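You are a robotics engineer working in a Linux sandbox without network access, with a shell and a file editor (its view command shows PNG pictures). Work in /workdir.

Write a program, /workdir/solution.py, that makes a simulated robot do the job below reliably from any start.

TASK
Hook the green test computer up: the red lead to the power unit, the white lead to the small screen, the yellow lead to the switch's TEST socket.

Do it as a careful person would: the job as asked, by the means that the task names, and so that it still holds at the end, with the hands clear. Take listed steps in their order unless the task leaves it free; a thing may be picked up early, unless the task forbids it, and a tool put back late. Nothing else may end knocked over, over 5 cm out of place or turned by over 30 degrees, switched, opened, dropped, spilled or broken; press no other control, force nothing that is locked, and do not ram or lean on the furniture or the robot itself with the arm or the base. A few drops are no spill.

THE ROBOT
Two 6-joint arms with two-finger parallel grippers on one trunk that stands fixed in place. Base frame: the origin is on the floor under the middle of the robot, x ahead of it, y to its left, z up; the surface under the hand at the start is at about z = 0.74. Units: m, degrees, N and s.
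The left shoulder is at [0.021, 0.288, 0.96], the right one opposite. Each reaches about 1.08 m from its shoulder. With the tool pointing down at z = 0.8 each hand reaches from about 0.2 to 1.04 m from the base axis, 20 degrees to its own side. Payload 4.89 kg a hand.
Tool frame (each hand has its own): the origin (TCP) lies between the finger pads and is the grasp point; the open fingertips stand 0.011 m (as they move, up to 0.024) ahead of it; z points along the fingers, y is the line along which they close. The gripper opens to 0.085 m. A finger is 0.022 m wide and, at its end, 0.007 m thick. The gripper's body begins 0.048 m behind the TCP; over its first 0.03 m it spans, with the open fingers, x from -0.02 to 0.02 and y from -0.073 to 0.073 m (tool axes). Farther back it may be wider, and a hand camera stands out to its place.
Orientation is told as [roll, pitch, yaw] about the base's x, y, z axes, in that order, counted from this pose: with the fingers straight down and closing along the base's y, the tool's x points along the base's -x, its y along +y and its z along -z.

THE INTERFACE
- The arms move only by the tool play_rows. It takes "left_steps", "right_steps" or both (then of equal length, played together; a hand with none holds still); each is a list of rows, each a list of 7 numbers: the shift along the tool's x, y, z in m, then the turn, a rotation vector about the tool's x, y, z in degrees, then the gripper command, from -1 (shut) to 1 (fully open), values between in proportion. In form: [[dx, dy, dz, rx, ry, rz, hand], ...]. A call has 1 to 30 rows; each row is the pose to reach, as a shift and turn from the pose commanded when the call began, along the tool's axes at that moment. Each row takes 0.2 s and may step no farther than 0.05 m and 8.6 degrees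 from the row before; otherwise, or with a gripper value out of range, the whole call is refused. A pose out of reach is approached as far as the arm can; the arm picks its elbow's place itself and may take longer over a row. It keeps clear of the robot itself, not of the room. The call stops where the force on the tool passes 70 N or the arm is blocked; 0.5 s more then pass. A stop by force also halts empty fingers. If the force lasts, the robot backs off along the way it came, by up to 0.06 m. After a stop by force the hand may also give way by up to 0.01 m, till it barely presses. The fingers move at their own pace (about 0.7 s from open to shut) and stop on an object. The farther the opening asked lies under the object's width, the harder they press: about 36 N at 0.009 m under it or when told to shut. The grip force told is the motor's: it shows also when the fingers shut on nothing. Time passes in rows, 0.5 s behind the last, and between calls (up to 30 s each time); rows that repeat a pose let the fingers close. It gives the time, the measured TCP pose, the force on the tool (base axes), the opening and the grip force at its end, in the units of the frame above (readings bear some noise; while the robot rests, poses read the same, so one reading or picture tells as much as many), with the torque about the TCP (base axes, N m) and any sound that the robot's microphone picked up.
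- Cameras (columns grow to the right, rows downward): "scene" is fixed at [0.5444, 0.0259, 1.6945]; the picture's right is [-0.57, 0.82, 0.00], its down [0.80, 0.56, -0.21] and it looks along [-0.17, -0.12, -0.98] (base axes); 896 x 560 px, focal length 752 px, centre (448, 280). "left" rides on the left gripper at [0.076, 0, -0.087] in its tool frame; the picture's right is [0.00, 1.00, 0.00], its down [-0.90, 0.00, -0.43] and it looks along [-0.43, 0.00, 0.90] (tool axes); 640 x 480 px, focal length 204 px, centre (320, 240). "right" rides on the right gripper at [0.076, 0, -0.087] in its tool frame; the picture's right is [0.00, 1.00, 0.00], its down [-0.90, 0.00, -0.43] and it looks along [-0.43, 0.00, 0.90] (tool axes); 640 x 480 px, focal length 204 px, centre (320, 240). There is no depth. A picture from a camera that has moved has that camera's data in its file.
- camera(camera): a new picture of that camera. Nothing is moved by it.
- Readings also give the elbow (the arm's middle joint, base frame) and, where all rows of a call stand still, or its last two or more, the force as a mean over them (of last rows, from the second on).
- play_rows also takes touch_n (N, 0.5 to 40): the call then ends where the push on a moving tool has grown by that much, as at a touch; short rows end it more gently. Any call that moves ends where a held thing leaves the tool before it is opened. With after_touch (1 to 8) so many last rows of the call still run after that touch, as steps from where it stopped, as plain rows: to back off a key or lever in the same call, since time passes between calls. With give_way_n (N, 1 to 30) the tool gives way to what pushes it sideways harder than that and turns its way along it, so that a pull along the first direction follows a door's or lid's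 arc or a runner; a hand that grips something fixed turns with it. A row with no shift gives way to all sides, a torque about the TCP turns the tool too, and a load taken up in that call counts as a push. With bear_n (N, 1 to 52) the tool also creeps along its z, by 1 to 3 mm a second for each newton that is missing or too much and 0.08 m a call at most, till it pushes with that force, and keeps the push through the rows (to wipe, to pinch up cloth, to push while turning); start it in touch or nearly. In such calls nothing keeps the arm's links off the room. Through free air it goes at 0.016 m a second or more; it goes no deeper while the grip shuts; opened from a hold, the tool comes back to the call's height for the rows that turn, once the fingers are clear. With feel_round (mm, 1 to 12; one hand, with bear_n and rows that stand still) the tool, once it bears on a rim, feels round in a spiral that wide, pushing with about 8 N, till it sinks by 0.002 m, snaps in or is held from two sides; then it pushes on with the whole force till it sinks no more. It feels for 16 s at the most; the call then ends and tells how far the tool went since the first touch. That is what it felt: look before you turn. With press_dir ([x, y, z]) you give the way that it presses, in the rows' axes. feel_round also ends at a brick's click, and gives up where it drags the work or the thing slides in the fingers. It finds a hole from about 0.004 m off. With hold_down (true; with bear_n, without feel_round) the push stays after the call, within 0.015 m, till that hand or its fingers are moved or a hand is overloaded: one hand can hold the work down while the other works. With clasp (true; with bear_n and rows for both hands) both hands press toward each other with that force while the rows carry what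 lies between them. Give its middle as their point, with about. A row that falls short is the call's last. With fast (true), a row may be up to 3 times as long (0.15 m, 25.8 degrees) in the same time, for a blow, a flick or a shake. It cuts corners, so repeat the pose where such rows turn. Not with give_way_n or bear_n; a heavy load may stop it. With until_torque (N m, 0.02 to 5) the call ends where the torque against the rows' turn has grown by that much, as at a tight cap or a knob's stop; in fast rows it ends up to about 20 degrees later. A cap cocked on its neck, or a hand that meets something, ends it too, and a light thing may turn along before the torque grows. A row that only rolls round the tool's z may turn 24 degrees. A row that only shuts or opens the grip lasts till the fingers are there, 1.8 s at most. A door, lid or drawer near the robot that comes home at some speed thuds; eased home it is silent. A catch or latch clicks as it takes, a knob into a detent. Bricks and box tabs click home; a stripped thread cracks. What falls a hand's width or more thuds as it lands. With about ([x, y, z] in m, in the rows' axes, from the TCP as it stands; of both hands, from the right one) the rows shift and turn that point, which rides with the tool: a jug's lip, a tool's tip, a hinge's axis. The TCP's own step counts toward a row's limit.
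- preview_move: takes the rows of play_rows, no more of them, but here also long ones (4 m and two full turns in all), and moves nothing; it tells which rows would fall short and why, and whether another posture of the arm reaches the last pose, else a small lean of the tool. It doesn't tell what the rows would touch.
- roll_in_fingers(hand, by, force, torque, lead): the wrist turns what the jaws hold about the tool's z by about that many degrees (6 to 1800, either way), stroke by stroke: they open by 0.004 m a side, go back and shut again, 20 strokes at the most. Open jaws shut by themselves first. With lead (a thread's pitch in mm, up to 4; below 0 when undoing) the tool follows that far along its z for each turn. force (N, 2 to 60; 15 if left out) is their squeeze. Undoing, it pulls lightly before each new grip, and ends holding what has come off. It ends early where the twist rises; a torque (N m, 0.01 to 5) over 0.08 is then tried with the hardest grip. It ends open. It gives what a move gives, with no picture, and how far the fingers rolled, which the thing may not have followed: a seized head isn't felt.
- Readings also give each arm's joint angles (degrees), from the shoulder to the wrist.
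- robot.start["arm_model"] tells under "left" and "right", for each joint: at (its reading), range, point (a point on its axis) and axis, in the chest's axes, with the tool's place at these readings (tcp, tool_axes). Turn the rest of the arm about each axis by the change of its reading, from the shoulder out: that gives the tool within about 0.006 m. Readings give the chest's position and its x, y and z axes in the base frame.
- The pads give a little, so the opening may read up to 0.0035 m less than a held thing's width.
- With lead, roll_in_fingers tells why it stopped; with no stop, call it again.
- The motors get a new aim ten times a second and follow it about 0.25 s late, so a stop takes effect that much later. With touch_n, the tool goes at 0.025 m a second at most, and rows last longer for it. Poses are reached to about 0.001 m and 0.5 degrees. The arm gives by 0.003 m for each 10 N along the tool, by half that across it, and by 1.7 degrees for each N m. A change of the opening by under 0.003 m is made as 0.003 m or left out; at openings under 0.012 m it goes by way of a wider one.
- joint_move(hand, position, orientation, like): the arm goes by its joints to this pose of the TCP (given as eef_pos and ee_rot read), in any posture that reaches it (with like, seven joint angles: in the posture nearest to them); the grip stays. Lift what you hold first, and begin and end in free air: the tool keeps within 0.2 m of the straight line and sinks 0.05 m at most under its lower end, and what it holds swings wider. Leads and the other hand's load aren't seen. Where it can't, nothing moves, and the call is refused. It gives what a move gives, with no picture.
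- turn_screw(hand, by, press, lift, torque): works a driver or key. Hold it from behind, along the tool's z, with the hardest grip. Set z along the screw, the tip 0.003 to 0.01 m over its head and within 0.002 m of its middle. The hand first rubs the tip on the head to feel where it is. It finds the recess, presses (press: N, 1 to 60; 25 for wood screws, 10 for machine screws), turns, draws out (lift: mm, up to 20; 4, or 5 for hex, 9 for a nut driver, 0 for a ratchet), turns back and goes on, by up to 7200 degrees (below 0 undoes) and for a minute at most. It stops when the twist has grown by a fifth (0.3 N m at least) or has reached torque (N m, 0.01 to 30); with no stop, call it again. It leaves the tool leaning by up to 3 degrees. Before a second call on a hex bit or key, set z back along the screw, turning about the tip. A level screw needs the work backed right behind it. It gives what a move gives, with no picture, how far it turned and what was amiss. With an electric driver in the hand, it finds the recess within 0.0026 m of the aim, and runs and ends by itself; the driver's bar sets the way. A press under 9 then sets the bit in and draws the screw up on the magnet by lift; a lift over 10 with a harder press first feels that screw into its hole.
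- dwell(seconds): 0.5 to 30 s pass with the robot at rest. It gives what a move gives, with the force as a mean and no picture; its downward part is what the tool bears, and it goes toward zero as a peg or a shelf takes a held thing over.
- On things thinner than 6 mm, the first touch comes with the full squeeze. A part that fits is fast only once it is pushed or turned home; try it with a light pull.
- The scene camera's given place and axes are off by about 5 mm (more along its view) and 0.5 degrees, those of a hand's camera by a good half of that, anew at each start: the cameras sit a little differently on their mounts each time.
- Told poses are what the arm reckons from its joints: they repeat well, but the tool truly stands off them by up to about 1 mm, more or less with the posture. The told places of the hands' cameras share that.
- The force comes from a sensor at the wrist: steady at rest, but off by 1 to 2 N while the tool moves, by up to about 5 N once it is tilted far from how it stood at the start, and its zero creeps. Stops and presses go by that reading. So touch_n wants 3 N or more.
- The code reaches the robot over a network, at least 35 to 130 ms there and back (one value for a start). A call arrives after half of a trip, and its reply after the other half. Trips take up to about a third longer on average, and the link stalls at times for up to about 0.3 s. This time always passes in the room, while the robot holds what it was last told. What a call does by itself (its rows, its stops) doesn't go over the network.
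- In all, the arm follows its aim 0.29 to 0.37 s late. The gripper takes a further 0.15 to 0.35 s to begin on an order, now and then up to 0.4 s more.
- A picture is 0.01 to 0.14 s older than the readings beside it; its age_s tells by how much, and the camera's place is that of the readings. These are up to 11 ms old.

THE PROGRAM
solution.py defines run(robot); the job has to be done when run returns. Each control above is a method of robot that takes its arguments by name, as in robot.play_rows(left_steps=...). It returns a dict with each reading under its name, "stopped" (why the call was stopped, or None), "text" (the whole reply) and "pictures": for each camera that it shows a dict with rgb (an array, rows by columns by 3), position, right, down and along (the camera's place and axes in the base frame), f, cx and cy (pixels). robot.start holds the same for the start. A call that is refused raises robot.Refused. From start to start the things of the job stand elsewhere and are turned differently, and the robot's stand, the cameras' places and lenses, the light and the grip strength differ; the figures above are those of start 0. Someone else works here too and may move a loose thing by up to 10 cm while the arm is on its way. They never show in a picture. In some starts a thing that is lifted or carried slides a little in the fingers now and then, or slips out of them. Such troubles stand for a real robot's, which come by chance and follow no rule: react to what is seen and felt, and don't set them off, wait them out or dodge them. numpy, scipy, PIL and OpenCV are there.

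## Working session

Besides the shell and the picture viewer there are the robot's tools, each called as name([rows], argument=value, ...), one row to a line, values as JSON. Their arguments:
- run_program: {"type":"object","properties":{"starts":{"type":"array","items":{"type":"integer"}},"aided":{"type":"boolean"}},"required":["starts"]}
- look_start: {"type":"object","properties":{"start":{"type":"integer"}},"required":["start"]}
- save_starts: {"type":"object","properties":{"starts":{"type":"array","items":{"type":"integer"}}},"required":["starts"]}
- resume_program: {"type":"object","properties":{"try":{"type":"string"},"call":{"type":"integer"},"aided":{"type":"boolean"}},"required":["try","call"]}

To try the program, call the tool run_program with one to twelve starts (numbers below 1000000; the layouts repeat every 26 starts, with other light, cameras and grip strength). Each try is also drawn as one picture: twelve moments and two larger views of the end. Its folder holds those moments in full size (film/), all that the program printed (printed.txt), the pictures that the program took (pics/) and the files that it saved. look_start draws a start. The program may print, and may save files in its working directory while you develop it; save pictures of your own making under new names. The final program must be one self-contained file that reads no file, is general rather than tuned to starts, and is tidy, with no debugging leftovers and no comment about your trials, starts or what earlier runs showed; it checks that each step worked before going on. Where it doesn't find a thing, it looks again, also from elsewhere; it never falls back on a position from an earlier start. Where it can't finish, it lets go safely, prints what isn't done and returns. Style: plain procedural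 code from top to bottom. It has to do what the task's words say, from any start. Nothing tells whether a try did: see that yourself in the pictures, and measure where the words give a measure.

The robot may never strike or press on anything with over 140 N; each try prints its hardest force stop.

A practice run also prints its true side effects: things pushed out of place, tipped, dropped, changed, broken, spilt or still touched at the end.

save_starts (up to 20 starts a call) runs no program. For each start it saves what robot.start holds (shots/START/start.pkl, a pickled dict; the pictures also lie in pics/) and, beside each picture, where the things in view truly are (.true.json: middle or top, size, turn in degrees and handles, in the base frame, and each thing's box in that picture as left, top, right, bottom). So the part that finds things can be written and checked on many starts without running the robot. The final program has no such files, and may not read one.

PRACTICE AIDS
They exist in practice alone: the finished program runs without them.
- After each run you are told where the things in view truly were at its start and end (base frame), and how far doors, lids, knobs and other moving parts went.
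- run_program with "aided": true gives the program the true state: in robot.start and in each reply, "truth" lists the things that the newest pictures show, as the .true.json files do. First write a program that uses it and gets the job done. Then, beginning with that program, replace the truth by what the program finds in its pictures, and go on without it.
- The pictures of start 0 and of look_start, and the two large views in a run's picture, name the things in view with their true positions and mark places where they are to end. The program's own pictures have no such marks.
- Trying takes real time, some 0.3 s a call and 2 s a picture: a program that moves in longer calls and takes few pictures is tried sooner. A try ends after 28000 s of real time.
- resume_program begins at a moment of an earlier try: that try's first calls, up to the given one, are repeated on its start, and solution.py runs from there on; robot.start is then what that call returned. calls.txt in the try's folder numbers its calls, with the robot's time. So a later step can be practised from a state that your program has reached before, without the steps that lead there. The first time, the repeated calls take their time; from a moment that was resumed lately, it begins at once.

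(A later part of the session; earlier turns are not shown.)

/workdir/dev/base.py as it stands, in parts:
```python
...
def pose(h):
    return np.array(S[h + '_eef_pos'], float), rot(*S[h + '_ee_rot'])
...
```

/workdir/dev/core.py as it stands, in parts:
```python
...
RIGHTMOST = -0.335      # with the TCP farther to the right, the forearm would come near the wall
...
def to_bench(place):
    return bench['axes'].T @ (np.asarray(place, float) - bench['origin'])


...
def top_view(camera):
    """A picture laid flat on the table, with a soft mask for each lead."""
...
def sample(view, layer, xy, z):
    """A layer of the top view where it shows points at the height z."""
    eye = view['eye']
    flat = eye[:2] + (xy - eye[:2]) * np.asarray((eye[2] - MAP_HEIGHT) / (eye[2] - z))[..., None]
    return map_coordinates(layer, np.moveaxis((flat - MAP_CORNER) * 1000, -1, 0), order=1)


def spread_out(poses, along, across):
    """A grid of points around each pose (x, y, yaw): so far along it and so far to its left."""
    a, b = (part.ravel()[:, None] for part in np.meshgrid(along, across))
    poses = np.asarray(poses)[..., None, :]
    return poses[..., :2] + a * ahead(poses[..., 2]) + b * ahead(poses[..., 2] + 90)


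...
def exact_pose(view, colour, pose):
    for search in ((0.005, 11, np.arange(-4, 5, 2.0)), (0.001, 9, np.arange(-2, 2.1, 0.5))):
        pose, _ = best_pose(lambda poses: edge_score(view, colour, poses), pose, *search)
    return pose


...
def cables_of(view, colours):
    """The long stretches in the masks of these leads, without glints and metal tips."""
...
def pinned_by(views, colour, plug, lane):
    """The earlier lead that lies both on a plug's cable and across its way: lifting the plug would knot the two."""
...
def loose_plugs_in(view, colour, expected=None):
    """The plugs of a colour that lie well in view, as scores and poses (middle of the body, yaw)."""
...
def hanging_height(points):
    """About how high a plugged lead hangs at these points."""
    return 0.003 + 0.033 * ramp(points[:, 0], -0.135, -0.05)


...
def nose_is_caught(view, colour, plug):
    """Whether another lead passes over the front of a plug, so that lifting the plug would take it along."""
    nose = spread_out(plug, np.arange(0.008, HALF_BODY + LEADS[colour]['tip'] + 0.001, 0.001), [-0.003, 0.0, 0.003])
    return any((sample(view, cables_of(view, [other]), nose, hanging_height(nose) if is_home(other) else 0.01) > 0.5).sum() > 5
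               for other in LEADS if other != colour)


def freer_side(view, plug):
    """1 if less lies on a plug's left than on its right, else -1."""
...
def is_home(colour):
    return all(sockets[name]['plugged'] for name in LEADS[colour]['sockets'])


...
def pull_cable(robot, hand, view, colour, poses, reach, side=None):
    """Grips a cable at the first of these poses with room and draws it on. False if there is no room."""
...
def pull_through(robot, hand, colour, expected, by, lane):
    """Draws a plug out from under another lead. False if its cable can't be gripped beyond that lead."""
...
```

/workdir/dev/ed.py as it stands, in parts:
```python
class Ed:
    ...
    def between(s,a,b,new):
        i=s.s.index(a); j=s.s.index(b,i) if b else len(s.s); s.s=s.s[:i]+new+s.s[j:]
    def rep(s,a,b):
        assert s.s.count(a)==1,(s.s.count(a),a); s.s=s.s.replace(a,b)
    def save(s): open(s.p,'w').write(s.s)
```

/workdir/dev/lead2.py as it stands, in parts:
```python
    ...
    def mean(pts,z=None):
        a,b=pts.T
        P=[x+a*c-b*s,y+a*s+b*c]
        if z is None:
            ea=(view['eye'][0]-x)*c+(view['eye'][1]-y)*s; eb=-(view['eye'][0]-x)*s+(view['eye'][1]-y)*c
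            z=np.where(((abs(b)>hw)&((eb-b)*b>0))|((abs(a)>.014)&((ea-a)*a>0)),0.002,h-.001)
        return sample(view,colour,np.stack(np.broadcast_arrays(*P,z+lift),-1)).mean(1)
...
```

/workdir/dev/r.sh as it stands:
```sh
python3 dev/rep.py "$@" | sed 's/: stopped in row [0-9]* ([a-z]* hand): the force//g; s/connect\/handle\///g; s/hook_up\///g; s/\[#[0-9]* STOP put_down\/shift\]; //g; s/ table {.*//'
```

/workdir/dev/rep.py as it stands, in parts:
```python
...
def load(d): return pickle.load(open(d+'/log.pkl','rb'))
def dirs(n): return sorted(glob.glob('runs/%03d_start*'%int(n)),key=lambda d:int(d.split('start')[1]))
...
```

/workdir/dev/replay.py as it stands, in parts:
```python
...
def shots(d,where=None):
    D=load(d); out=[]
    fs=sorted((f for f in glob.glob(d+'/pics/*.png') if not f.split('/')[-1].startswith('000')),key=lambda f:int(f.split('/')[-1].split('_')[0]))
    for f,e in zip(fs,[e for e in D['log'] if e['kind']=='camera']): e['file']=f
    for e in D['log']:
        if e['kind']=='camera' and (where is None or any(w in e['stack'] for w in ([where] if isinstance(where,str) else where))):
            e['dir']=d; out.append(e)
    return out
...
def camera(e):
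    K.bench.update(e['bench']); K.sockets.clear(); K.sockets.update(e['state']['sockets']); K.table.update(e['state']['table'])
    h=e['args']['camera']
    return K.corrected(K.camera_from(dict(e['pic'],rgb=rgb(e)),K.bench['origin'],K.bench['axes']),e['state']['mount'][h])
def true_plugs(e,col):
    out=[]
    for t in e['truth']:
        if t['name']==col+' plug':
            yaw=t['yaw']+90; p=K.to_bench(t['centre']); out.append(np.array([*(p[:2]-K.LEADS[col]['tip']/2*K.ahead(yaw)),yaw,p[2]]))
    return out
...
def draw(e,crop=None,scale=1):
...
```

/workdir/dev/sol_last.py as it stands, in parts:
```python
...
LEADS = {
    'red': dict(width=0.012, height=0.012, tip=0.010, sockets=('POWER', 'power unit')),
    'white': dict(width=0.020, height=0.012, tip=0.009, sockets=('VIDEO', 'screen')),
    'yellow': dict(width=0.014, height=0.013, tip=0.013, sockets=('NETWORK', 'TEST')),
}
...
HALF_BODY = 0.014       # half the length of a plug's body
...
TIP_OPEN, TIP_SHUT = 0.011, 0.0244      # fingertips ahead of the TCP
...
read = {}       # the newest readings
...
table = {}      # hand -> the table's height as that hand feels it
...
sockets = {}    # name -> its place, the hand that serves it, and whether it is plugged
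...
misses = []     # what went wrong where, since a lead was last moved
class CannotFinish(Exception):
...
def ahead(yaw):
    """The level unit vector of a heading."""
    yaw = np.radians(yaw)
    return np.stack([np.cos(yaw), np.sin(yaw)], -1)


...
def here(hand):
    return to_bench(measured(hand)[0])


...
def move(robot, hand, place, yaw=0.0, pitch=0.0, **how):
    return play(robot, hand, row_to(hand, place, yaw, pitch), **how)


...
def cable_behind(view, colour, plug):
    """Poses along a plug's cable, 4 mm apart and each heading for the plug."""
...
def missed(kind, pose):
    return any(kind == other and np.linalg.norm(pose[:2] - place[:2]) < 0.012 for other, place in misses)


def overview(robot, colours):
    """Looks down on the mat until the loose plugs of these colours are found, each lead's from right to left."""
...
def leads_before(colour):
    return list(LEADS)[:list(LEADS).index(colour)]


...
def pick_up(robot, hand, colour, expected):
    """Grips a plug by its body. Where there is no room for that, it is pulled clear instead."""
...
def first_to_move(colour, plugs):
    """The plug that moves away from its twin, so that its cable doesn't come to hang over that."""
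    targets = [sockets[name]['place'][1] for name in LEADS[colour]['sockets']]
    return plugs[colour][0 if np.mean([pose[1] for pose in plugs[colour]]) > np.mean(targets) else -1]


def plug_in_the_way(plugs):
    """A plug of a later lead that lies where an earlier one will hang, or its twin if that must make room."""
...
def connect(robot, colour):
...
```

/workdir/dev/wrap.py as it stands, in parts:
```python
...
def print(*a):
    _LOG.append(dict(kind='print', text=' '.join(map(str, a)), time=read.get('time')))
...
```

```bash
cd /workdir && sed -n 740,1150p dev/core.py
```

```text
    seats = [socket['place'] for socket in sockets.values() if socket['plugged']]
    thick = bodies_in(view)
    every = np.maximum(thick, cables_of(view, LEADS))
    others = cables_of(view, [c for c in LEADS if c != colour])
    earlier = cables_of(view, [c for c in leads_before(colour) if is_home(c)])
    length = np.linspace(-0.012, 0.012, 13)
    if sample(view, others, spread_out(pose, length - 0.002, np.linspace(-0.4, 0.4, 9) * width), 0.01).mean() > 0.1:
        return None

    def free(side, margin, low):
        outer = width / 2 + margin + FINGER
        swept = spread_out(pose, length, side * np.arange(width / 2 + 0.004, outer + 0.0015, 0.001))
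        upper = spread_out(pose, length, side * np.arange(0, outer + 0.004, 0.001))
        hanging = hanging_height(upper)
        knuckles = np.concatenate([spread_out(pose, [-0.0195, 0.0195], [side * (outer + 0.006)]),
                                   spread_out(pose, [-0.0135, 0.0135], [side * (outer + 0.024)])])
        finger = spread_out(pose, np.linspace(-0.02, 0.02, 9), side * np.arange(0, outer + 0.012, 0.002))
        return (knuckles[:, 0].max() < -0.002
                and sample(view, every if low < CABLE else thick, swept, 0.006).mean() < 0.02
                and (sample(view, earlier, upper[hanging > 0.006], hanging[hanging > 0.006]) > 0.5).sum() < 6
                and not any(np.any((finger[:, 0] > -0.042) & (abs(finger[:, 1] - seat[1]) < 0.010)) for seat in seats))

    for low in lows:
        left, right = (next((margin for margin in (0.007, 0.005, 0.0035, 0.002) if free(side, margin, low)), None)
                       for side in (1, -1))
        if left and right:
            return pose[:2] + (left - right) / 2 * ahead(pose[2] + 90), width + left + right, low
    return None


def is_home(colour):
    return all(sockets[name]['plugged'] for name in LEADS[colour]['sockets'])


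def leads_before(colour):
    return list(LEADS)[:list(LEADS).index(colour)]


def leeway(colour, xy):
    """How far a plug lying there keeps from the loops in which the earlier leads will hang."""
    x, y = xy[..., 0], xy[..., 1]
    own = sockets[LEADS[colour]['sockets'][0]]['place'][1]
    least = np.ones_like(x)
    for earlier in leads_before(colour):
        right, left = sorted(sockets[name]['place'][1] for name in LEADS[earlier]['sockets'])
        if right < own < left:
            room = np.minimum(np.minimum(y - right, left - y) - 0.035 + 0.5 * np.minimum(x + 0.05, 0), x + 0.115)
        else:
            room = np.maximum((right - y if own < right else y - left) - 0.033, -0.19 - x)
        least = np.minimum(least, room)
    return least


def free_spot(views, plugs, colour, plug, toward):
    """A clear place on the mat for a plug, near its socket and out of the earlier leads' way."""
    spots = np.stack(np.meshgrid(np.arange(-0.17, -0.049, 0.005), np.arange(RIGHTMOST, 0.19, 0.004), [0.0]), -1).reshape(-1, 3)
    cost = np.hypot(0.5 * (spots[:, 0] + 0.06), spots[:, 1] - toward) + 10 * np.maximum(0.012 - leeway(colour, spots), 0)
    half = LEADS[colour]['width'] / 2 + 0.014
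    patches = spread_out(spots, np.arange(-0.03, 0.025, 0.003), np.arange(-half, half, 0.002))
    nearest = np.argmin([abs(spots[:, 1] - view['eye'][1]) for view in views[:2]], 0)
    for index, view in enumerate(views[:2]):
        others = cables_of(view, [c for c in LEADS if c != colour])
        cost += (nearest == index) * 2 * sample(view, others, patches, 0.005).mean(1)
    for other in (pose for poses in plugs.values() for pose in poses if pose is not plug):
        apart = other[:2] - spots[:, :2]
        cost += 0.3 * ((abs(apart[:, 1]) < 0.038) & (apart[:, 0] < 0.05) & (apart[:, 0] > -0.11))
    return spots[np.argmin(cost), :2]


# ---------------------------------------------------------------- handling

def feel_table(robot, hand, views):
    """Touches a bare place of the mat with the fingertips."""
    spots = np.stack(np.meshgrid(np.arange(-0.2, -0.06, 0.01), SIDE[hand] * np.arange(0.02, 0.2, 0.01), [0.0]), -1)
    spots = spots.reshape(-1, 3)
    patches = spread_out(spots, np.arange(-0.026, 0.027, 0.002), np.arange(-0.026, 0.027, 0.002))
    clutter = sum(sample(view, view[colour], patches, 0.005).mean(1) for view in views for colour in (*LEADS, 'patch'))
    tried = []
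    for spot in spots[np.argsort(clutter.round(3) + 0.004 * (spots[:, 0] < -0.17), kind='stable')]:
        if len(tried) == 3:
            break
        if any(np.linalg.norm(spot - other) < 0.04 for other in tried) or not travel(robot, hand, [*spot[:2], TRAVEL]):
            continue
        tried.append(spot)
        aim[hand]['gap'] = 0.015
        if move(robot, hand, [*spot[:2], TIP_SHUT + 0.005], step=0.01, touch=6):
            move(robot, hand, [*spot[:2], TIP_SHUT - 0.006], step=0.0006, touch=3)
        play(robot, hand, np.zeros(6), rest=2)
        table[hand] = here(hand)[2] - TIP_SHUT
        rise(robot, hand)
        if abs(table[hand]) < 0.0025:
            return
    raise CannotFinish(f'the {hand} hand did not feel the table')


def stance_over(plug):
    """The place and yaw from which a hand looks down on a plug, clear of the units and of the wall."""
    return [min(plug[0], -0.01), max(plug[1], RIGHTMOST), TRAVEL], np.clip(plug[2], -45, 45)


def hand_for(robot, plug, wanted):
    """The wanted hand if it reaches down to this plug, else the other one if that does."""
    place, yaw = stance_over(plug)
    for hand in (wanted, 'left' if wanted == 'right' else 'right'):
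        if all(in_reach(robot, hand, [*place[:2], z], yaw) for z in (TRAVEL, TIP_SHUT)):
            return hand
    return None


def close_look(robot, hand, colour, plug):
    """The view from right above a plug and the plug's exact pose, which is None if it isn't there."""
    travel(robot, hand, *stance_over(plug))
    view = top_view(look(robot, hand))
    for _, pose in loose_plugs_in(view, colour, plug):
        if np.linalg.norm(pose[:2] - plug[:2]) < 0.025:
            return view, exact_pose(view, colour, pose) if pose[0] < -0.01 else pose
    return view, None


def let_go(robot, hand):
    set_gap(robot, hand, read[hand + '_finger_gap'] + 0.010)
    aim[hand]['held'] = None
    rise(robot, hand, touch=6)


def pinch(robot, hand, grip, yaw, width):
    """Lowers the fingers around something on the mat and shuts them. True if they hold that width."""
    place, aim[hand]['gap'], low = grip
    move(robot, hand, [*place, TRAVEL], yaw, rest=3)
    mat = table[hand] + TIP_SHUT
    if not move(robot, hand, [*place, mat + low], yaw, step=0.01, touch=5) and here(hand)[2] > mat + low + 0.0012:
        # Fingers that have come down on a cable can still take a plug from just above that cable.
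        if width < CABLE or here(hand)[2] > mat + OVER_CABLE:
            rise(robot, hand)
            return False
        move(robot, hand, [*place, mat + OVER_CABLE], yaw, step=0.002)
    if abs(set_gap(robot, hand, 0) - width) > 0.0025:
        set_gap(robot, hand, grip[1])
        rise(robot, hand, touch=6)
        return False
    return True


def pull_cable(robot, hand, view, colour, poses, reach, side=None):
    """Grips a cable at the first of these poses with room and draws it on. False if there is no room."""
    for pose in poses:
        grip = None if missed('cable', pose) else room_for_fingers(view, colour, pose, CABLE, [ON_MAT])
        yaw = (pose[2] + 90) % 180 - 90
        if grip and pose[0] > -0.24 and in_reach(robot, hand, [*grip[0], TRAVEL], yaw):
            print(f'Pulling the {colour} plug clear by its cable.')
            misses.append(('cable', pose))
            if pinch(robot, hand, grip, yaw, CABLE - 0.001):
                start, away = here(hand), -ahead(pose[2])
                back = np.clip(pose[0] + reach * away[0], -0.23, -0.06) - pose[0]
                aside = (side or np.sign(away[1])) * np.sqrt(max(reach ** 2 - back ** 2, 0))
                if shift(robot, hand, [back, max(aside, RIGHTMOST - start[1]), 0.003], step=0.006, touch=4):
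                    misses.clear()
                # The fingers leave the way they came, so that no cable they have pushed stays caught on them.
                set_gap(robot, hand, CABLE + 0.010)
                shift(robot, hand, [*(0.2 * (start - here(hand))[:2]), 0.014], step=0.006, touch=4)
                shift(robot, hand, [*(0.5 * (start - here(hand))[:2]), 0.02], step=0.006, touch=4)
                rise(robot, hand, touch=4)
            return True
    return False


def pull_through(robot, hand, colour, expected, by, lane):
    """Draws a plug out from under another lead. False if its cable can't be gripped beyond that lead."""
    view, plug = close_look(robot, hand, colour, expected)
    cable = [] if plug is None else cable_behind(view, colour, plug)
    covered = covered_stretch(view, colour, cable, by)
    return covered > 0 and pull_cable(robot, hand, view, colour, cable[covered + 4:],
                                      min(0.004 * covered + 0.06, 0.11), np.sign(lane - plug[1]))


def pick_up(robot, hand, colour, expected):
    """Grips a plug by its body. Where there is no room for that, it is pulled clear instead."""
    lead = LEADS[colour]
    view, plug = close_look(robot, hand, colour, expected)
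    if plug is None:
        print(f'The {colour} plug is not where it was seen.')
        misses.append(('nothing', expected))
        return False
    middle = np.append(plug[:2] - GRIP_BACK * ahead(plug[2]), plug[2])
    grip = room_for_fingers(view, colour, middle, lead['width'], [ON_MAT, OVER_CABLE])
    reached = in_reach(robot, hand, [*middle[:2], TRAVEL], plug[2])
    if grip is None or missed('body', plug) or not reached:
        reach = max(0.035, plug[0] + 0.06, RIGHTMOST + 0.03 - plug[1])
        pulled = pull_cable(robot, hand, view, colour, cable_behind(view, colour, plug)[2:], reach)
        if pulled or not reached or plug[0] > -0.03:
            return False
        grip = grip or (middle[:2], lead['width'] + 0.005, OVER_CABLE)
    if not pinch(robot, hand, grip, plug[2], lead['width']):
        print(f'The fingers did not get the {colour} plug.')
        misses.append(('body', plug))
        return False
    misses.clear()
    aim[hand]['held'] = dict(colour=colour, over=here(hand)[2] - table[hand] - lead['height'] / 2)
    return True


def still_holds(hand):
    return abs(read[hand + '_finger_gap'] - LEADS[aim[hand]['held']['colour']]['width']) < 0.0025


def carry(robot, hand, place):
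    """Carries the held plug over everything to a place, pointing at the units."""
    return (rise(robot, hand, touch=8) and move(robot, hand, [*place[:2], TRAVEL], step=0.01, touch=8)
            and move(robot, hand, place, step=0.01, touch=6) and still_holds(hand))


def put_down(robot, hand, spot=None):
    """Lays the held plug on the mat: at this spot, or else right below and a little away from the units."""
    held = aim[hand]['held']
    if read[hand + '_finger_gap'] > CABLE / 2:
        z = table[hand] + held['over'] + LEADS[held['colour']]['height'] / 2
        if spot is None:
            shift(robot, hand, [min(0, -0.06 - here(hand)[0]), 0, 0], step=0.01, touch=6)
        else:
            carry(robot, hand, [*spot, z + 0.015])
        if not shift(robot, hand, [0, 0, z - here(hand)[2]], step=0.005, touch=4) and still_holds(hand):
            # A plug that has tipped in the fingers meets the mat early; pressed down in a light grip it comes level.
            set_gap(robot, hand, read[hand + '_finger_gap'] - 0.002)
            shift(robot, hand, [0, 0, z - here(hand)[2]], step=0.002, touch=25)
    let_go(robot, hand)


def holds_fast(robot, hand):
    """Tries a plug in its socket with a light pull, and then takes the strain off."""
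    start = here(hand)
    shift(robot, hand, start - to_bench(aim[hand]['place']) - [0.001, 0, 0], step=0.003, rest=2)
    for _ in range(8):
        if push_felt(hand) <= -2 or here(hand)[0] < start[0] - 0.0015:
            break
        shift(robot, hand, [-0.0004, 0, 0], rest=2)
    fast = push_felt(hand) <= -2 and here(hand)[0] > start[0] - 0.0015 and still_holds(hand)
    shift(robot, hand, here(hand) - to_bench(aim[hand]['place']), step=0.002)
    return fast


def press_in(robot, hand, mouth, at_mouth):
    """Pushes the held plug forward and rocks it where it binds. Returns whether it entered and whether it is in."""
    tip = LEADS[aim[hand]['held']['colour']]['tip']
    sounds, rocks, entered = len(heard), list(ROCKING), False
    for _ in range(16 + len(ROCKING)):
        depth = here(hand)[0] - at_mouth[0]
        entered = entered or depth > 0.003
        if any('snap' in sound for sound in heard[sounds:]):
            return True, True
        if not still_holds(hand) or depth > tip + 0.005:
            break
        if push_felt(hand) < (22 if entered else 14):
            shift(robot, hand, [0.002, 0, 0], step=0.001)
        elif len(rocks) == len(ROCKING) and depth > tip - 0.001:
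            return True, True
        elif entered and rocks:
            pitch_about(robot, hand, mouth, rocks.pop(0))
        else:
            break
    return entered, False


def push_home(robot, hand, name):
    """Puts the held plug into a socket, trying a little aside where it meets the rim. True if it holds."""
    held, mouth = aim[hand]['held'], sockets[name]['place']
    at_mouth = mouth + [-GRIP_BACK - HALF_BODY - LEADS[held['colour']]['tip'], 0, held['over']]
    if not carry(robot, hand, at_mouth - [0.007, 0, 0]):
        return False
    for left, up in ((0, 0), (0, 1), (0, -1), (1, 0), (-1, 0), (0, 2)):
        front = at_mouth + [-0.003, 0.0018 * left, 0.0018 * up]
        for _ in range(3):
            move(robot, hand, front, step=0.003, rest=2)
            if np.linalg.norm((here(hand) - front)[1:]) < 0.0005:
                break
        entered, is_in = press_in(robot, hand, mouth, at_mouth)
        if is_in and holds_fast(robot, hand):
            return True
        move(robot, hand, front, step=0.002)
        if entered or not still_holds(hand):
            break
    return False


# ---------------------------------------------------------------- the job

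def socket_of(colour, plugs, plug):
    """The socket that a loose plug is meant for: the left plug goes to the left socket."""
    names = sorted((name for name in LEADS[colour]['sockets'] if not sockets[name]['plugged']),
                   key=lambda name: sockets[name]['place'][1])
    if len(plugs[colour]) == len(names):
        return names[[pose is plug for pose in plugs[colour]].index(True)]
    return min(names, key=lambda name: abs(sockets[name]['place'][1] - plug[1]))


def first_to_move(colour, plugs):
    """The plug that moves away from its twin, so that its cable doesn't come to hang over that."""
    targets = [sockets[name]['place'][1] for name in LEADS[colour]['sockets']]
    return plugs[colour][0 if np.mean([pose[1] for pose in plugs[colour]]) > np.mean(targets) else -1]


def lane_of(colour, plugs, plug):
    return sockets[socket_of(colour, plugs, plug)]['place'][1]


def plug_in_the_way(views, plugs):
    """A plug of a later lead that lies where an earlier one will hang, or its twin if that must make room."""
    for colour in reversed(list(plugs)[1:]):
        for plug in plugs[colour]:
            lane = lane_of(colour, plugs, plug)
            if leeway(colour, plug) < 0:
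                by = pinned_by(views, colour, plug, lane)
                if by is None or is_home(by):
                    twin = first_to_move(colour, plugs)
                    return colour, twin if (twin[1] - lane) * np.sign(twin[1] - plug[1]) < 0.05 else plug
    return None


def handle(robot, views, plugs, colour, plug, plug_in, may_knot):
    """Takes one step with a plug: frees it, lays it near its socket, or plugs it in."""
    name, lane = socket_of(colour, plugs, plug), lane_of(colour, plugs, plug)
    hand = hand_for(robot, plug, sockets[name]['hand'])
    if hand is None:
        raise CannotFinish(f'the {colour} plug lies out of reach')
    if hand not in table:
        feel_table(robot, hand, views)
    by = None if may_knot else pinned_by(views, colour, plug, lane)
    if by and pull_through(robot, hand, colour, plug, by, lane) or not pick_up(robot, hand, colour, plug):
        return
    if not plug_in or hand != sockets[name]['hand']:
        print(f'Laying the {colour} plug aside.')
        put_down(robot, hand, free_spot(views, plugs, colour, plug, lane))
    elif push_home(robot, hand, name):
        let_go(robot, hand)
        sockets[name]['plugged'] = True
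        print(f'The {colour} plug is home: {name}.')
    else:
        print(f'The {colour} plug did not go home: {name}.')
        put_down(robot, hand)


def connect(robot, colour):
    names = LEADS[colour]['sockets']
    clearings = steps = 0
    while not is_home(colour):
        steps += 1
        if steps > 12:
            raise CannotFinish(f'the {colour} lead would not go in')
        plugged = sum(sockets[name]['plugged'] for name in names)
        later = [c for c in LEADS if colour in leads_before(c) and not is_home(c) and clearings < 7 and not plugged]
        views, plugs = overview(robot, [colour] + later)
        in_the_way = plug_in_the_way(views, plugs)
        if in_the_way:
            clearings, steps = clearings + 1, 0
            handle(robot, views, plugs, *in_the_way, plug_in=False, may_knot=clearings > 5)
        elif plugs[colour]:
            handle(robot, views, plugs, colour, first_to_move(colour, plugs), plug_in=True, may_knot=steps > 5)
        else:
            print(f'The {colour} plug is not to be seen.')
            misses.clear()
            steps += 3
        if sum(sockets[name]['plugged'] for name in names) > plugged:
            steps = 0


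def check_sockets(robot):
    """Looks at each socket that has been plugged; one that shows its empty mouth has lost its plug."""
    for name, socket in sorted(sockets.items(), key=lambda pair: pair[1]['place'][1]):
        if socket['plugged'] and travel(robot, socket['hand'], [0.012, socket['place'][1], TRAVEL + 0.01], pitch=-25):
            if any(np.linalg.norm(point - socket['place']) < 0.004 for _, point in sockets_in(look(robot, socket['hand']))):
                print(f'The plug has come out again: {name}.')
                socket['plugged'] = False
    heard.clear()


def hook_up(robot):
    for _ in range(8):
        colour = next((colour for colour in LEADS if not is_home(colour)), None)
        if colour is None:
            return
        connect(robot, colour)
        if all(map(is_home, LEADS)) or any('pop' in sound for sound in heard):
            check_sockets(robot)


def run(robot):
    for store in (read, aim, mount, table, bench, sockets, heard, misses):
        store.clear()
    take(robot.start)
    for hand in SIDE:
        place, axes = measured(hand)
        aim[hand] = dict(place=place, axes=axes, gap=OPEN, held=None)
    try:
        find_computer(robot)
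        for hand in ('left', 'right'):
            calibrate(robot, hand)
        find_front(robot)
        find_sockets(robot)
        hook_up(robot)
    except (CannotFinish, robot.Refused) as trouble:
        print('Cannot finish:', trouble)
    for hand in SIDE:
        if aim[hand]['held']:
            put_down(robot, hand)
        go_to_rest(robot, hand)
    for colour, lead in LEADS.items():
        for name in lead['sockets']:
            if not sockets.get(name, {}).get('plugged'):
                print(f'Not done: the {colour} lead is not in the socket {name}.')
```

```bash
cd /workdir && cat dev/nose.py; cat dev/ed.py; cat dev/wrap.py; cat dev/r2.sh; ls dev runs | head -120
```

```text
import sys; sys.path.insert(0,'dev')
from replay import *
ims=[]; N=0
for n in sys.argv[1:]:
  for d in dirs(n):
    for e in shots(d,'close_look'):
        cam=camera(e); V=K.top_view(cam); p=K.to_bench(e['read'][e['args']['camera']+'_eef_pos'])
        # which lead is under the hand
        m={c:K.sample(V,V['patch' if c=='white' else c],K.spread_out([*p[:2],0],[-.003,0,.003],[-.002,.002]),.01).mean() for c in ('red','yellow')}
        c=max(m,key=m.get); c=c if m[c]>.5 else 'white'
        plug=np.array([*p[:2],e['read'][e['args']['camera']+'_ee_rot'][2]]); N+=1
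        if K.nose_is_caught(V,c,plug):
            im=draw(e,(p[0],p[1],.05),1.5)[0][0]; cv2.putText(im,c,(2,145),0,.4,(0,255,255)); ims.append(im)
print(N,len(ims)); mont(ims[:27],9,'tmp/a.png')
class Ed:
    def __init__(s,p='dev/core.py'): s.p=p; s.s=open(p).read()
    def between(s,a,b,new):
        i=s.s.index(a); j=s.s.index(b,i) if b else len(s.s); s.s=s.s[:i]+new+s.s[j:]
    def rep(s,a,b):
        assert s.s.count(a)==1,(s.s.count(a),a); s.s=s.s.replace(a,b)
    def save(s): open(s.p,'w').write(s.s)


# ======== development wrapper
import pickle as _pickle, sys as _sys, traceback as _tb, builtins as _b
_run = run
_LOG = []
def print(*a):
    _LOG.append(dict(kind='print', text=' '.join(map(str, a)), time=read.get('time')))
class _Proxy:
    def __init__(s, robot): s.r = robot; s.start = robot.start; s.Refused = robot.Refused; s.n = 0
    def __getattr__(s, name):
        def call(**k):
            rep = getattr(s.r, name)(**k); s.n += 1
            f = _sys._getframe(1); st = []
            while f and f.f_code.co_name != 'run': st.append(f.f_code.co_name); f = f.f_back
            e = dict(kind=name, n=s.n, stack=st[::-1], args={a: (v if not a.endswith('steps') else (len(v), v[-1])) for a, v in k.items()},
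                     rep={a: v for a, v in rep.items() if a not in ('pictures', 'truth')}, bench=dict(bench))
            if name == 'camera':
                e['pic'] = {a: v for a, v in rep['pictures'][k['camera']].items() if a != 'rgb'}
                e['truth'] = [t for t in rep.get('truth') or [] if 'plug' in t['name'] or 'lead' in t['name']]
                e['read'] = {a: v for a, v in read.items() if a not in ('pictures', 'truth', 'arm_model')}
                e['state'] = _pickle.loads(_pickle.dumps(dict(mount=mount, table=table, sockets=sockets)))
            _LOG.append(e)
            return rep
        return call
def run(robot):
    try:
        _run(_Proxy(robot))
    except Exception:
        print('CRASH', _tb.format_exc()[-700:])
    _pickle.dump(dict(log=_LOG, mount=mount, table=table, sockets=sockets, bench=bench), open('log.pkl', 'wb'))
    _b.print(sum(s['plugged'] for s in sockets.values()), 'plugged;', [e['text'] for e in _LOG if e['kind'] == 'print' and e['text'].startswith(('CRASH', 'Cannot'))], *[l for e in _LOG if e['kind'] == 'play_rows' for l in e['rep']['text'].split('\n') if 'leant' in l or 'blocked' in l])
sh dev/r.sh "$@" | paste - - | sed 's/red> power unit/R/g; s/red> POWER/R/g; s/white> screen/W/g; s/white> VIDEO/W/g; s/yellow> NETWORK/Y/g; s/yellow> TEST/Y/g; s/Laying the /lay /g; s/ aside//g; s/Pulling the /pull /g; s/ clear//g'
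dev:
ba.py
ba1.py
base.py
build.sh
cal.py
calls.py
core.py
core_v1.py
core_v2.py
core_v3.py
core_v4.py
data.py
drop.py
e1.py
e2.py
e3.py
e4.py
ed.py
ev.py
evs.py
lab.py
lead.py
lead2.py
nose.py
pulls.py
r.sh
r2.sh
rep.py
replay.py
sbuild.sh
scramble.py
show.py
slides.py
sock.py
sol_last.py
story.py
t.py
t2.py
torq.py
wall.py
wrap.py

runs:
003_start24
004_start0
005_start0
006_start0
007_start10
007_start11
007_start12
007_start13
007_start15
007_start17
007_start18
007_start2
007_start21
007_start24
007_start3
007_start5
008_start0
009_start0
009_start1
009_start10
009_start17
009_start18
009_start20
009_start24
009_start3
010_start0
010_start1
010_start10
010_start15
010_start16
010_start17
010_start2
010_start20
010_start24
010_start3
010_start5
010_start9
011_start1
012_start26
012_start27
012_start28
012_start30
012_start31
012_start35
012_start36
012_start41
012_start42
012_start43
012_start46
012_start50
013_start29
013_start32
013_start33
013_start34
013_start37
013_start38
013_start39
013_start40
013_start44
013_start45
013_start47
013_start68
014_start31
014_start44
014_start48
014_start49
014_start51
014_start68
015_start52
015_start54
015_start58
015_start59
015_start64
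015_start66
015_start71
015_start77
```

```bash
cd /workdir && cat dev/replay.py dev/story.py dev/scramble.py; sh dev/r2.sh 018 | sed 's/\t.*SCRAMBLED;//' | cut -c1-400
```

```text
import sys,os; sys.path.insert(0,'dev')
from rep import *
import core as K
def shots(d,where=None):
    D=load(d); out=[]
    fs=sorted((f for f in glob.glob(d+'/pics/*.png') if not f.split('/')[-1].startswith('000')),key=lambda f:int(f.split('/')[-1].split('_')[0]))
    for f,e in zip(fs,[e for e in D['log'] if e['kind']=='camera']): e['file']=f
    for e in D['log']:
        if e['kind']=='camera' and (where is None or any(w in e['stack'] for w in ([where] if isinstance(where,str) else where))):
            e['dir']=d; out.append(e)
    return out
def rgb(e): return np.array(Image.open(e['file']).convert('RGB'))
def camera(e):
    K.bench.update(e['bench']); K.sockets.clear(); K.sockets.update(e['state']['sockets']); K.table.update(e['state']['table'])
    h=e['args']['camera']
    return K.corrected(K.camera_from(dict(e['pic'],rgb=rgb(e)),K.bench['origin'],K.bench['axes']),e['state']['mount'][h])
def true_plugs(e,col):
    out=[]
    for t in e['truth']:
        if t['name']==col+' plug':
            yaw=t['yaw']+90; p=K.to_bench(t['centre']); out.append(np.array([*(p[:2]-K.LEADS[col]['tip']/2*K.ahead(yaw)),yaw,p[2]]))
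    return out
def px(xy): return tuple(int(round(v)) for v in ((np.asarray(xy)-K.MAP_CORNER)*1000)[::-1])
def draw(e,crop=None,scale=1):
    cam=camera(e); V=K.top_view(cam)
    x,y=K.MAP_CORNER[:,None,None]+np.indices(K.MAP_SIZE)/1000
    im=K.resample(cam,np.stack([x,y,np.full_like(x,.012)],-1)); im=np.clip(im*min(2,140/np.median(im[V['seen']>0])),0,255).astype(np.uint8)
    m=(np.clip(np.stack([V['red']+V['yellow']+V['white'],V['yellow']+V['white'],V['white']+.2*(1-V['seen'])+.6*V['patch']],-1),0,1)*255).astype(np.uint8)
    F={}
    for col in K.LEADS:
        F[col]=K.loose_plugs_in(V,col)
        for s,p in F[col]:
            cv2.arrowedLine(m,px(p[:2]-.01*K.ahead(p[2])),px(p[:2]+.02*K.ahead(p[2])),(0,200,0),1)
    out=[]
    for a in (im,m):
        if crop is not None:
            j,i=px(crop[:2]); r=int(crop[2]*1000); a=np.pad(a,((r,r),(r,r),(0,0)))[i:i+2*r,j:j+2*r]
        a=up(a[::-1,::-1],scale); cv2.putText(a,'%s#%d'%(e['dir'].split('start')[1],e['n']),(2,12),0,.45,(0,255,255)); out.append(a)
    return out,V,F
import sys; sys.path.insert(0,'dev')
from replay import *
def flat(e,res=.0015):
    cam=camera(e); x,y=np.meshgrid(np.arange(.03,-.29,-res),np.arange(.24,-.40,-res),indexing='ij')
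    P=np.stack([x,y,np.full_like(x,.008)],-1); im=K.resample(cam,P); q=K.project(cam,P)-cam['centre']
    w=np.where((abs(q[...,0])<318)&(q[...,1]>-238)&((q[...,1]<22)|(abs(q[...,0])<58)&(q[...,1]<115)),1,.01)/(np.hypot(x-cam['eye'][0],y-cam['eye'][1])+.05)
    return np.clip(im*140/np.median(im[(w>1)&(x<0)&(x>-.23)]),0,255),w
def story(d):
    D=load(d); S={e['n']:e for e in shots(d,'overview')}; ims=[]; cur=[]; said=[]
    def flush():
        if not cur: return
        A=[flat(e) for e in cur[:2]]; k=np.argmax([w for _,w in A],0); im=np.take_along_axis(np.array([a for a,_ in A]),k[None,...,None],0)[0].astype(np.uint8).copy()
        cv2.putText(im,'%s#%d %s'%(d.split('start')[1],cur[0]['n'],'; '.join(said)[:50]),(2,im.shape[0]-5),0,.42,(0,255,255)); ims.append(im); cur.clear(); said.clear()
    L=D['log']; k=[i for i,e in enumerate(L) if e.get('text')=='SCRAMBLED']
    for e in L[k[0]+1 if k else 0:]:
        if e['kind']=='print': said.append(short(e['text']))
        elif e['kind']=='camera' and 'overview' in e['stack']:
            if said or (cur and prev): flush()
            cur.append(S[e['n']]); prev=False
        elif e['kind']=='camera': prev=True
    flush(); return ims
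if __name__=='__main__':
    ims=[]
    for a in sys.argv[2:]:
        s,_,r=a.partition(':'); I=story('runs/%03d_start%s'%(int(sys.argv[1]),s))
        ims+=[I[i] for i in eval(r) if -len(I)<=i<len(I)] if r else I
    mont(ims,3,'tmp/a.png')


# ======== development only: lay the leads out anew at random before the job
_hook_up = hook_up
def hook_up(robot):
    rng = np.random.default_rng(int(robot.start['pictures']['scene']['f'] * 1e4 + robot.start['right_eef_pos'][0] * 1e4) + SEED)
    R = dict(red=((0.02, 0.12), (-0.13, -0.04), 33), white=((-0.19, -0.03), (-0.14, -0.04), 22), yellow=((-0.17, -0.01), (-0.13, -0.04), 33))
    for colour in rng.permutation(list(LEADS)):
        ys = sorted(sockets[n]['place'][1] for n in LEADS[colour]['sockets']); half = (ys[1] - ys[0]) / 2
        cy, cx, rot = rng.uniform(*R[colour][0]), rng.uniform(*R[colour][1]), rng.uniform(-1, 1) * R[colour][2]
        T = [np.clip(np.array([cx, cy]) + s * half * ahead(rot + 90), [-0.19, -0.32], [-0.033 - 0.0004 * abs(rot), 0.19]) for s in (-1, 1)]
        order = None; done = tries = 0
        while done < 2 and tries < 4:
            tries += 1
            views, plugs = overview(robot, [colour])
            if len(plugs[colour]) < 2: break
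            order = order or ((0, 1) if np.mean([p[1] for p in plugs[colour]]) > cy else (1, 0))
            i = order[done]; plug = plugs[colour][i]
            hand = hand_for(robot, plug, 'right')
            if hand is None: break
            if hand not in table: feel_table(robot, hand, views)
            if not pick_up(robot, hand, colour, plug): continue
            z = here(hand)[2]
            shift(robot, hand, [0, 0, 0.06 - z], step=0.012, touch=8)
            move(robot, hand, [*T[i], 0.06], rot, step=0.01, touch=6)
            shift(robot, hand, [0, 0, z + 0.004 - here(hand)[2]], step=0.005, touch=3)
            let_go(robot, hand); done += 1
    misses.clear(); print('SCRAMBLED')
    _hook_up(robot)
214 (L6) t=688 pics 63 lay yellow; lay yellow; R; R; W; W; Y; Y
215 (L7) t=733 pics 93 R; R; W; fingers did not get the white; fingers did not get the white; pull white; fingers did not get the white; pull white; fingers did not get the white; pull white; white is not where it was seen; white is not to be seen; Cannot finish: the white lead would not go in; Not done: the white lead is not in the socket VIDEO; Not done: the yellow lead is not in the socket NETW
217 (L9) t=1141 pics 216 pull yellow; [#256 STOP pick_up/pull_cable/pinch/move]; pull yellow; [#296 STOP pick_up/pull_cable/pinch/move]; pull yellow; [#336 STOP pick_up/pull_cable/pinch/move]; lay red; pull yellow; lay red; pull yellow; [#513 STOP pick_up/pull_cable/pinch/move]; lay red; fingers did not get the yellow; lay red; pull yellow; [#686 STOP pick_up/pull_cable/pinch/move]; R; R; W; white
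220 (L12) t=699 pics 84 lay white; R; R; W; pull white; pull white; [#363 STOP pick_up/pull_cable/pinch/move]; pull white; [#399 STOP pick_up/pinch/move]; fingers did not get the white; [#414 STOP pick_up/pinch/move]; fingers did not get the white; [#429 STOP pick_up/pinch/move]; fingers did not get the white; [#444 STOP pick_up/pinch/move]; fingers did not get the white; [#459 STOP pick_up/pinch/
221 (L13) t=847 pics 75 red did not go home: power unit; [#277 STOP put_down/shift ]; lay white; pull yellow; lay yellow; R; R; W; W; Y; Y
222 (L14) t=573 pics 111 R; R; white is not where it was seen; W; white is not where it was seen; white is not to be seen; white is not where it was seen; white is not to be seen; white is not where it was seen; white is not to be seen; Cannot finish: the white lead would not go in; Not done: the white lead is not in the socket VIDEO; Not done: the yellow lead is not in the socket NETWORK; Not don
226 (L18) t=635 pics 63 lay yellow; lay yellow; R; R; W; W; Y; Y
227 (L19) t=861 pics 86 R; pull red; [#229 STOP pick_up/pull_cable/pinch/move]; pull red; pull red; [#266 STOP pick_up/pull_cable/pinch/move]; pull red; pull red; [#303 STOP pick_up/pull_cable/pinch/move]; pull red; [#339 STOP pick_up/pinch/move]; fingers did not get the red; pull red; [#355 STOP pick_up/pull_cable/pinch/move]; pull red; R; W; white did not go home: VIDEO; W; Y; Y
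229 (L21) t=636 pics 78 R; pull red; R; W; W; Y; Y
230 (L22) t=695 pics 66 lay yellow; R; R; W; pull white; W; Y; Y
231 (L23) t=648 pics 72 lay red; R; [#268 STOP pick_up/pinch/move]; R; W; W; Y; Y
233 (L25) t=627 pics 63 lay white; R; R; pull white; W; W; Y; Y
```

```bash
cd /workdir && python dev/story.py 18 227:"[0,1,-6,-5,-4,-3]" 220:"[2,3,4,5,6,7]" && python -c "
from PIL import Image; im=Image.open('tmp/a.png'); print(im.size)"
```

```text
(1281, 856)
```

View /workdir/tmp/a.png

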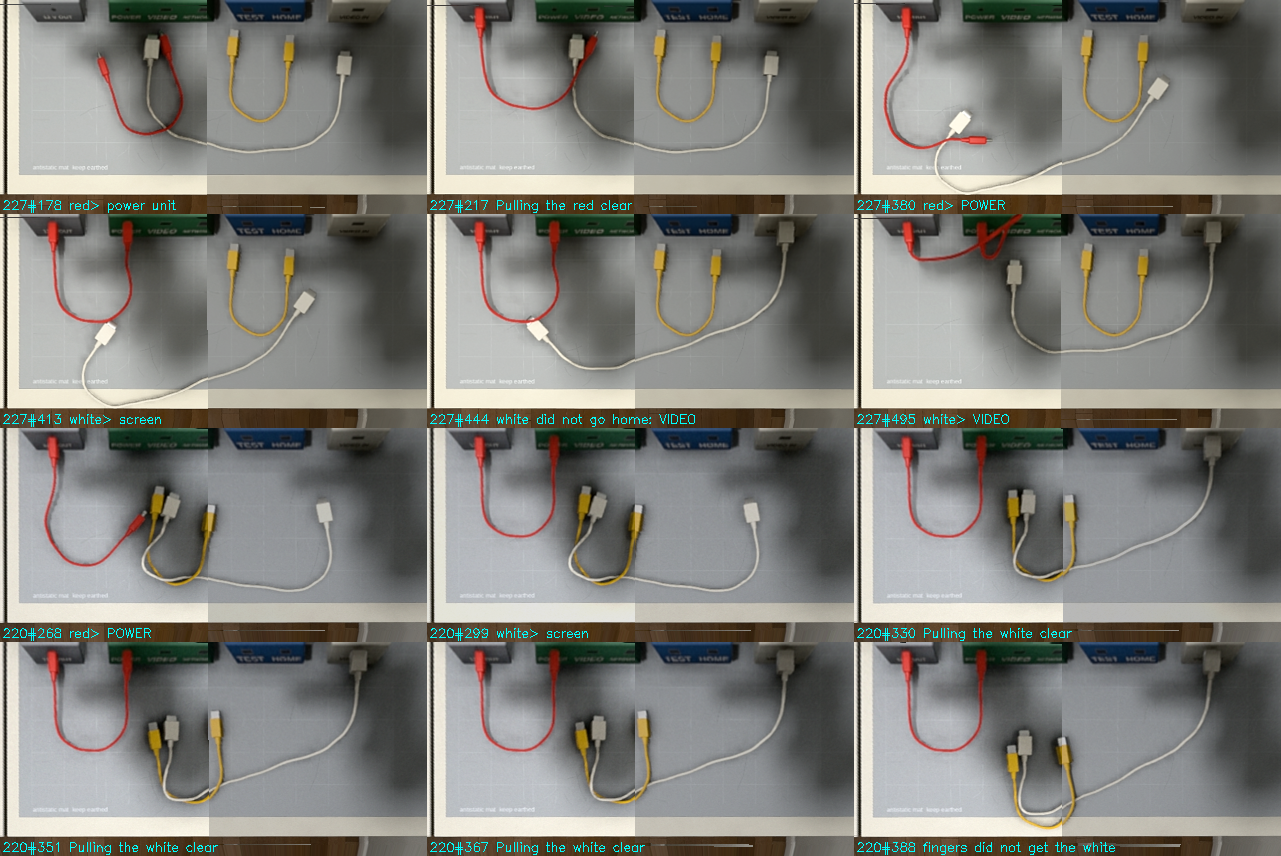

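```bash
cd /workdir && cat > dev/t.py <<'E'
import sys; sys.path.insert(0,'dev')
from replay import *
e=[e for e in shots('runs/018_start227','close_look') if e['n']==452][0]
cam=camera(e); V=K.top_view(cam); p=K.to_bench(e['read'][e['args']['camera']+'_eef_pos'])
print(p,e['read'][e['args']['camera']+'_ee_rot'],true_plugs(e,'white'))
pl=K.loose_plugs_in(V,'white'); print(pl)
plug=K.exact_pose(V,'white',pl[0][1]); print(plug)
for z in (.003,.01):
  al=np.arange(0.008,0.034,.001)
  S=K.sample(V,K.cables_of(V,['red']),K.spread_out(plug,al,np.arange(-.01,.0101,.002)),z).reshape(-1,len(al))
  print(z); print('\n'.join(''.join('#' if v>.5 else '.' for v in r) for r in S))
(a,m),_,_=draw(e,(p[0],p[1],.05),4); Image.fromarray(np.hstack([a,m])).save('tmp/a.png')
E
python dev/t.py
```

```text
[-0.15  0.07  0.09] [0.2, 0.0, 44.8] [array([-0.14,  0.08, 42.  ,  0.01]), array([-0.01, -0.29,  0.  ,  0.04])]
[(np.float32(0.9880219), array([-0.14,  0.07, 42.5 ]))]
[-0.14  0.07 42.  ]
0.003
...............#######....
...............#######....
.................######...
.................#######..
..................#######.
..................#######.
....................######
......................####
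.......................###
.........................#
..........................
0.01
..........#######.........
...........#######........
............######........
.............#######......
.............#######......
..............#######.....
................######....
.................######...
...................######.
.....................#####
.......................###
```

View /workdir/tmp/a.png

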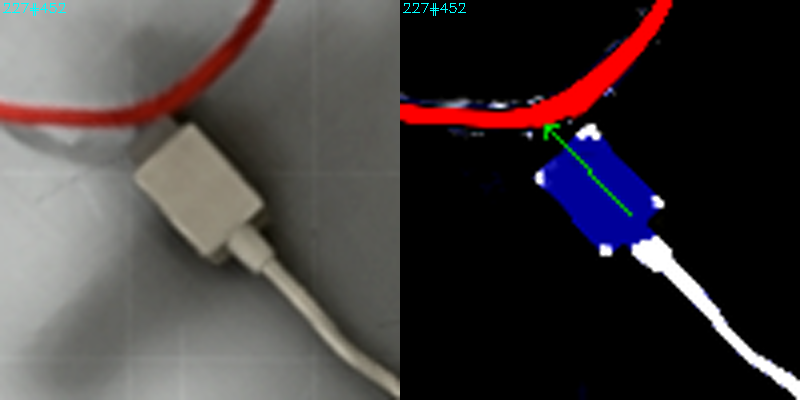

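```bash
cd /workdir && cat > dev/t2.py <<'E'
import sys; sys.path.insert(0,'dev')
from replay import *
rows=[]
for n in (15,16,17,18):
  for d in dirs(n):
    L=[e for e in load(d)['log'] if e['kind']=='play_rows']
    for i,e in enumerate(L):
        if e['stack'][-3:]==['pinch','set_gap','play'] and e['args'][[k for k in e['args'] if k.endswith('steps')][0]][1][-1]==-1:
            h=[k for k in e['args'] if k.endswith('steps')][0].split('_')[0]
            f=lambda q:np.array(q['rep'][h+'_ft_force'])
            j=i-1
            while 'touch_n' not in L[j]['args']: j-=1
            rows.append((d[5:],e['n'],e['stack'][-4],(f(L[j])-f(L[j-1]))[2],(f(e)-f(L[j-1]))[2],bool(L[j]['rep']['stopped']),e['rep']['stopped'],e['rep'][h+'_finger_gap']))
a=np.array([r[3] for r in rows]); b=np.array([r[4] for r in rows])
print(len(rows),np.percentile(a,[1,10,50,90,99]),np.percentile(b,[1,10,50,90,99]))
for r in rows:
    if r[3]>1 or r[4]>8 or r[6]: print(*[('%.1f'%v if isinstance(v,float) and abs(v)>.1 else v) for v in r])
E
python dev/t2.py
```

```text
421 [-0.7 -0.3  0.3  0.8  1.4] [-0.68 -0.2   0.4   1.    1.7 ]
015_start54 339 pick_up 1.4 1.4 False None 0.0139
015_start59 280 pick_up 1.2 1.0 False None 0.0141
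015_start77 176 pick_up 1.1 1.2 False None 0.02
016_start104 147 pick_up 1.5 1.2 False None 0.02
016_start104 337 pick_up 1.4 2.5 False None 0.014
016_start105 123 pick_up 1.8 0.4 True None 0.014
016_start105 243 pick_up 1.1 1.4 False None 0.02
016_start107 311 pick_up 1.1 0.7 False None 0.0141
016_start109 162 pick_up 1.2 0.7 False None 0.02
016_start110 244 pick_up 1.3 2.2 False None 0.014
017_start119 236 pick_up 1.1 1.4 False None 0.02
017_start120 74 pick_up 1.3 0.09999999999999998 True None 0.012
017_start123 204 pick_up 1.2 1.5 False None 0.0139
017_start123 236 pick_up 1.2 0.6 False None 0.0139
017_start124 161 pick_up 1.1 0.9 False None 0.0119
018_start215 142 pull_cable 3.8 2.6 False None 0.002
018_start215 163 pull_cable 3.2 1.1 False stopped in row 4 (right hand): the force on the tool passed its limit at 70 N (the readings are from after the stop); the commanded pose is now the measured one 0.0033
018_start227 197 pick_up 1.2 1.3 False None 0.0121
018_start227 320 pull_cable 1.1 1.1 False None 0.0036
018_start229 139 pick_up 1.2 0.8 False None 0.0121
018_start231 113 pick_up 1.1 0.9 False None 0.014
018_start231 270 pick_up 1.3 0.6 True None 0.012
018_start233 173 pick_up 1.4 1.1 False None 0.014
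```

```bash
cd /workdir && cat dev/sbuild.sh dev/build.sh; ls runs/018_start227 | head; grep -h "^SEED" runs/018_start227/*.py dev/sol_last.py
cat > dev/e1.py <<'E'
import sys; sys.path.insert(0,'dev')
from ed import Ed
E=Ed()
E.between('def nose_is_caught','def freer_side','''def nose_is_caught(view, colour, plug):
    """Whether another lead passes over the front of a plug, so that lifting the plug would take it along."""
    along = np.arange(0.008, HALF_BODY + LEADS[colour]['tip'] + 0.001, 0.001)
    nose = spread_out(plug, along, np.linspace(-0.35, 0.35, 5) * LEADS[colour]['width'])
    return any((sample(view, cables_of(view, [other]), nose, np.maximum(is_home(other) * hanging_height(nose), 0.01))
                > 0.5).sum() > 5 for other in LEADS if other != colour)


''')
E.rep('''    mat = table[hand] + TIP_SHUT
    if not move(robot, hand, [*place, mat + low], yaw, step=0.01, touch=5) and here(hand)[2] > mat + low + 0.0012:
''','''    mat, unloaded = table[hand] + TIP_SHUT, read[hand + '_ft_force'][2]
    arrived = move(robot, hand, [*place, mat + low], yaw, step=0.01, touch=5)
    if read[hand + '_ft_force'][2] > unloaded + 2.5 or not arrived and here(hand)[2] > mat + low + 0.0012:
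''')
E.rep('''def pull_cable(robot, hand, view, colour, poses, reach, side=None):
    """Grips a cable at the first of these poses with room and draws it on. False if there is no room."""
''','''def pull_cable(robot, hand, view, colour, poses, reach, side=None, lengthwise=True):
    """Grips a cable at the first of these poses with room and draws it on or aside. False if there is no room."""
''')
E.rep("start, away = here(hand), -ahead(pose[2])\n","start, away = here(hand), -ahead(pose[2]) * lengthwise\n")
E.rep('''def pick_up(robot, hand, colour, expected):
''','''def pick_up(robot, hand, colour, expected, tries=1):
''')
E.rep('''    if grip is None or missed('body', plug) or not reached:
        reach = max(0.035, plug[0] + 0.06, RIGHTMOST + 0.03 - plug[1])
        pulled = pull_cable(robot, hand, view, colour, cable_behind(view, colour, plug)[2:], reach)
''','''    if grip is None or missed('body', plug) or not reached or tries < 6 and nose_is_caught(view, colour, plug):
        cable = cable_behind(view, colour, plug)[2:]
        if tries > 2 and tries % 2 and reached and plug[0] < -0.045:
            pulled = pull_cable(robot, hand, view, colour, cable, 0.055, freer_side(view, plug), lengthwise=False)
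        else:
            pulled = pull_cable(robot, hand, view, colour, cable, max(0.035, plug[0] + 0.06, RIGHTMOST + 0.03 - plug[1]))
''')
E.rep('''def handle(robot, views, plugs, colour, plug, plug_in, may_knot):
''','''def plug_next_to(views, plugs, colour):
    """The plug of a later lead with most of this lead around it: it may hide or hem in a plug of this one."""
    around = np.arange(-0.026, 0.027, 0.002)
    best, most = None, 0.02
    for other in list(plugs)[1:]:
        for plug in plugs[other]:
            view = min(views[:2], key=lambda v: abs(v['eye'][1] - plug[1]))
            lead = np.maximum(view[colour], view['patch'] * (colour == 'white'))
            share = sample(view, lead, spread_out(plug, around - 0.01, around), 0.008).mean()
            if share > most:
                best, most = (other, plug), share
    return best


def handle(robot, views, plugs, colour, plug, plug_in, tries):
''')
E.rep('''    by = None if may_knot else pinned_by(views, colour, plug, lane)
    if by and pull_through(robot, hand, colour, plug, by, lane) or not pick_up(robot, hand, colour, plug):
''','''    by = pinned_by(views, colour, plug, lane) if tries < 6 else None
    if by and pull_through(robot, hand, colour, plug, by, lane) or not pick_up(robot, hand, colour, plug, tries):
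''')
E.between('def connect(robot, colour):','def check_sockets','''def connect(robot, colour):
    """Plugs both ends of a lead in, after laying aside the later leads' plugs that are in its way."""
    names = LEADS[colour]['sockets']
    later = [c for c in LEADS if colour in leads_before(c) and not is_home(c)]
    clearings = tries = 0
    while not is_home(colour):
        tries += 1
        if tries > 14:
            raise CannotFinish(f'the {colour} lead would not go in')
        plugged = sum(sockets[name]['plugged'] for name in names)
        clearing, stuck = clearings < 7 and not plugged, tries in (6, 10)
        views, plugs = overview(robot, [colour] + (later if clearing or stuck else []))
        if clearing and (in_the_way := plug_in_the_way(views, plugs)):
            clearings, tries = clearings + 1, 0
            handle(robot, views, plugs, *in_the_way, plug_in=False, tries=clearings)
        elif stuck and (neighbour := plug_next_to(views, plugs, colour)):
            handle(robot, views, plugs, *neighbour, plug_in=False, tries=tries)
            misses.clear()
        elif plugs[colour]:
            handle(robot, views, plugs, colour, first_to_move(colour, plugs), plug_in=True, tries=tries)
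        else:
            print(f'The {colour} plug is not to be seen.')
            misses.clear()
            tries = next(count for count in (5, 9, 14) if count >= tries)
        if sum(sockets[name]['plugged'] for name in names) > plugged:
            tries = 0


''')
E.save()
E
python dev/e1.py && python -V && python dev/nose.py 15 16 17 18
```

```text
(cat dev/core.py; echo "SEED = $1"; cat dev/scramble.py dev/wrap.py) > solution.py; python3 -c "import ast;ast.parse(open('solution.py').read())"
cat dev/core.py dev/wrap.py > solution.py; python3 -m py_compile solution.py
calls.txt
film
film.png
log.pkl
pics
printed.txt
solution.py
SEED = 1
Python 3.13.15
448 8
```

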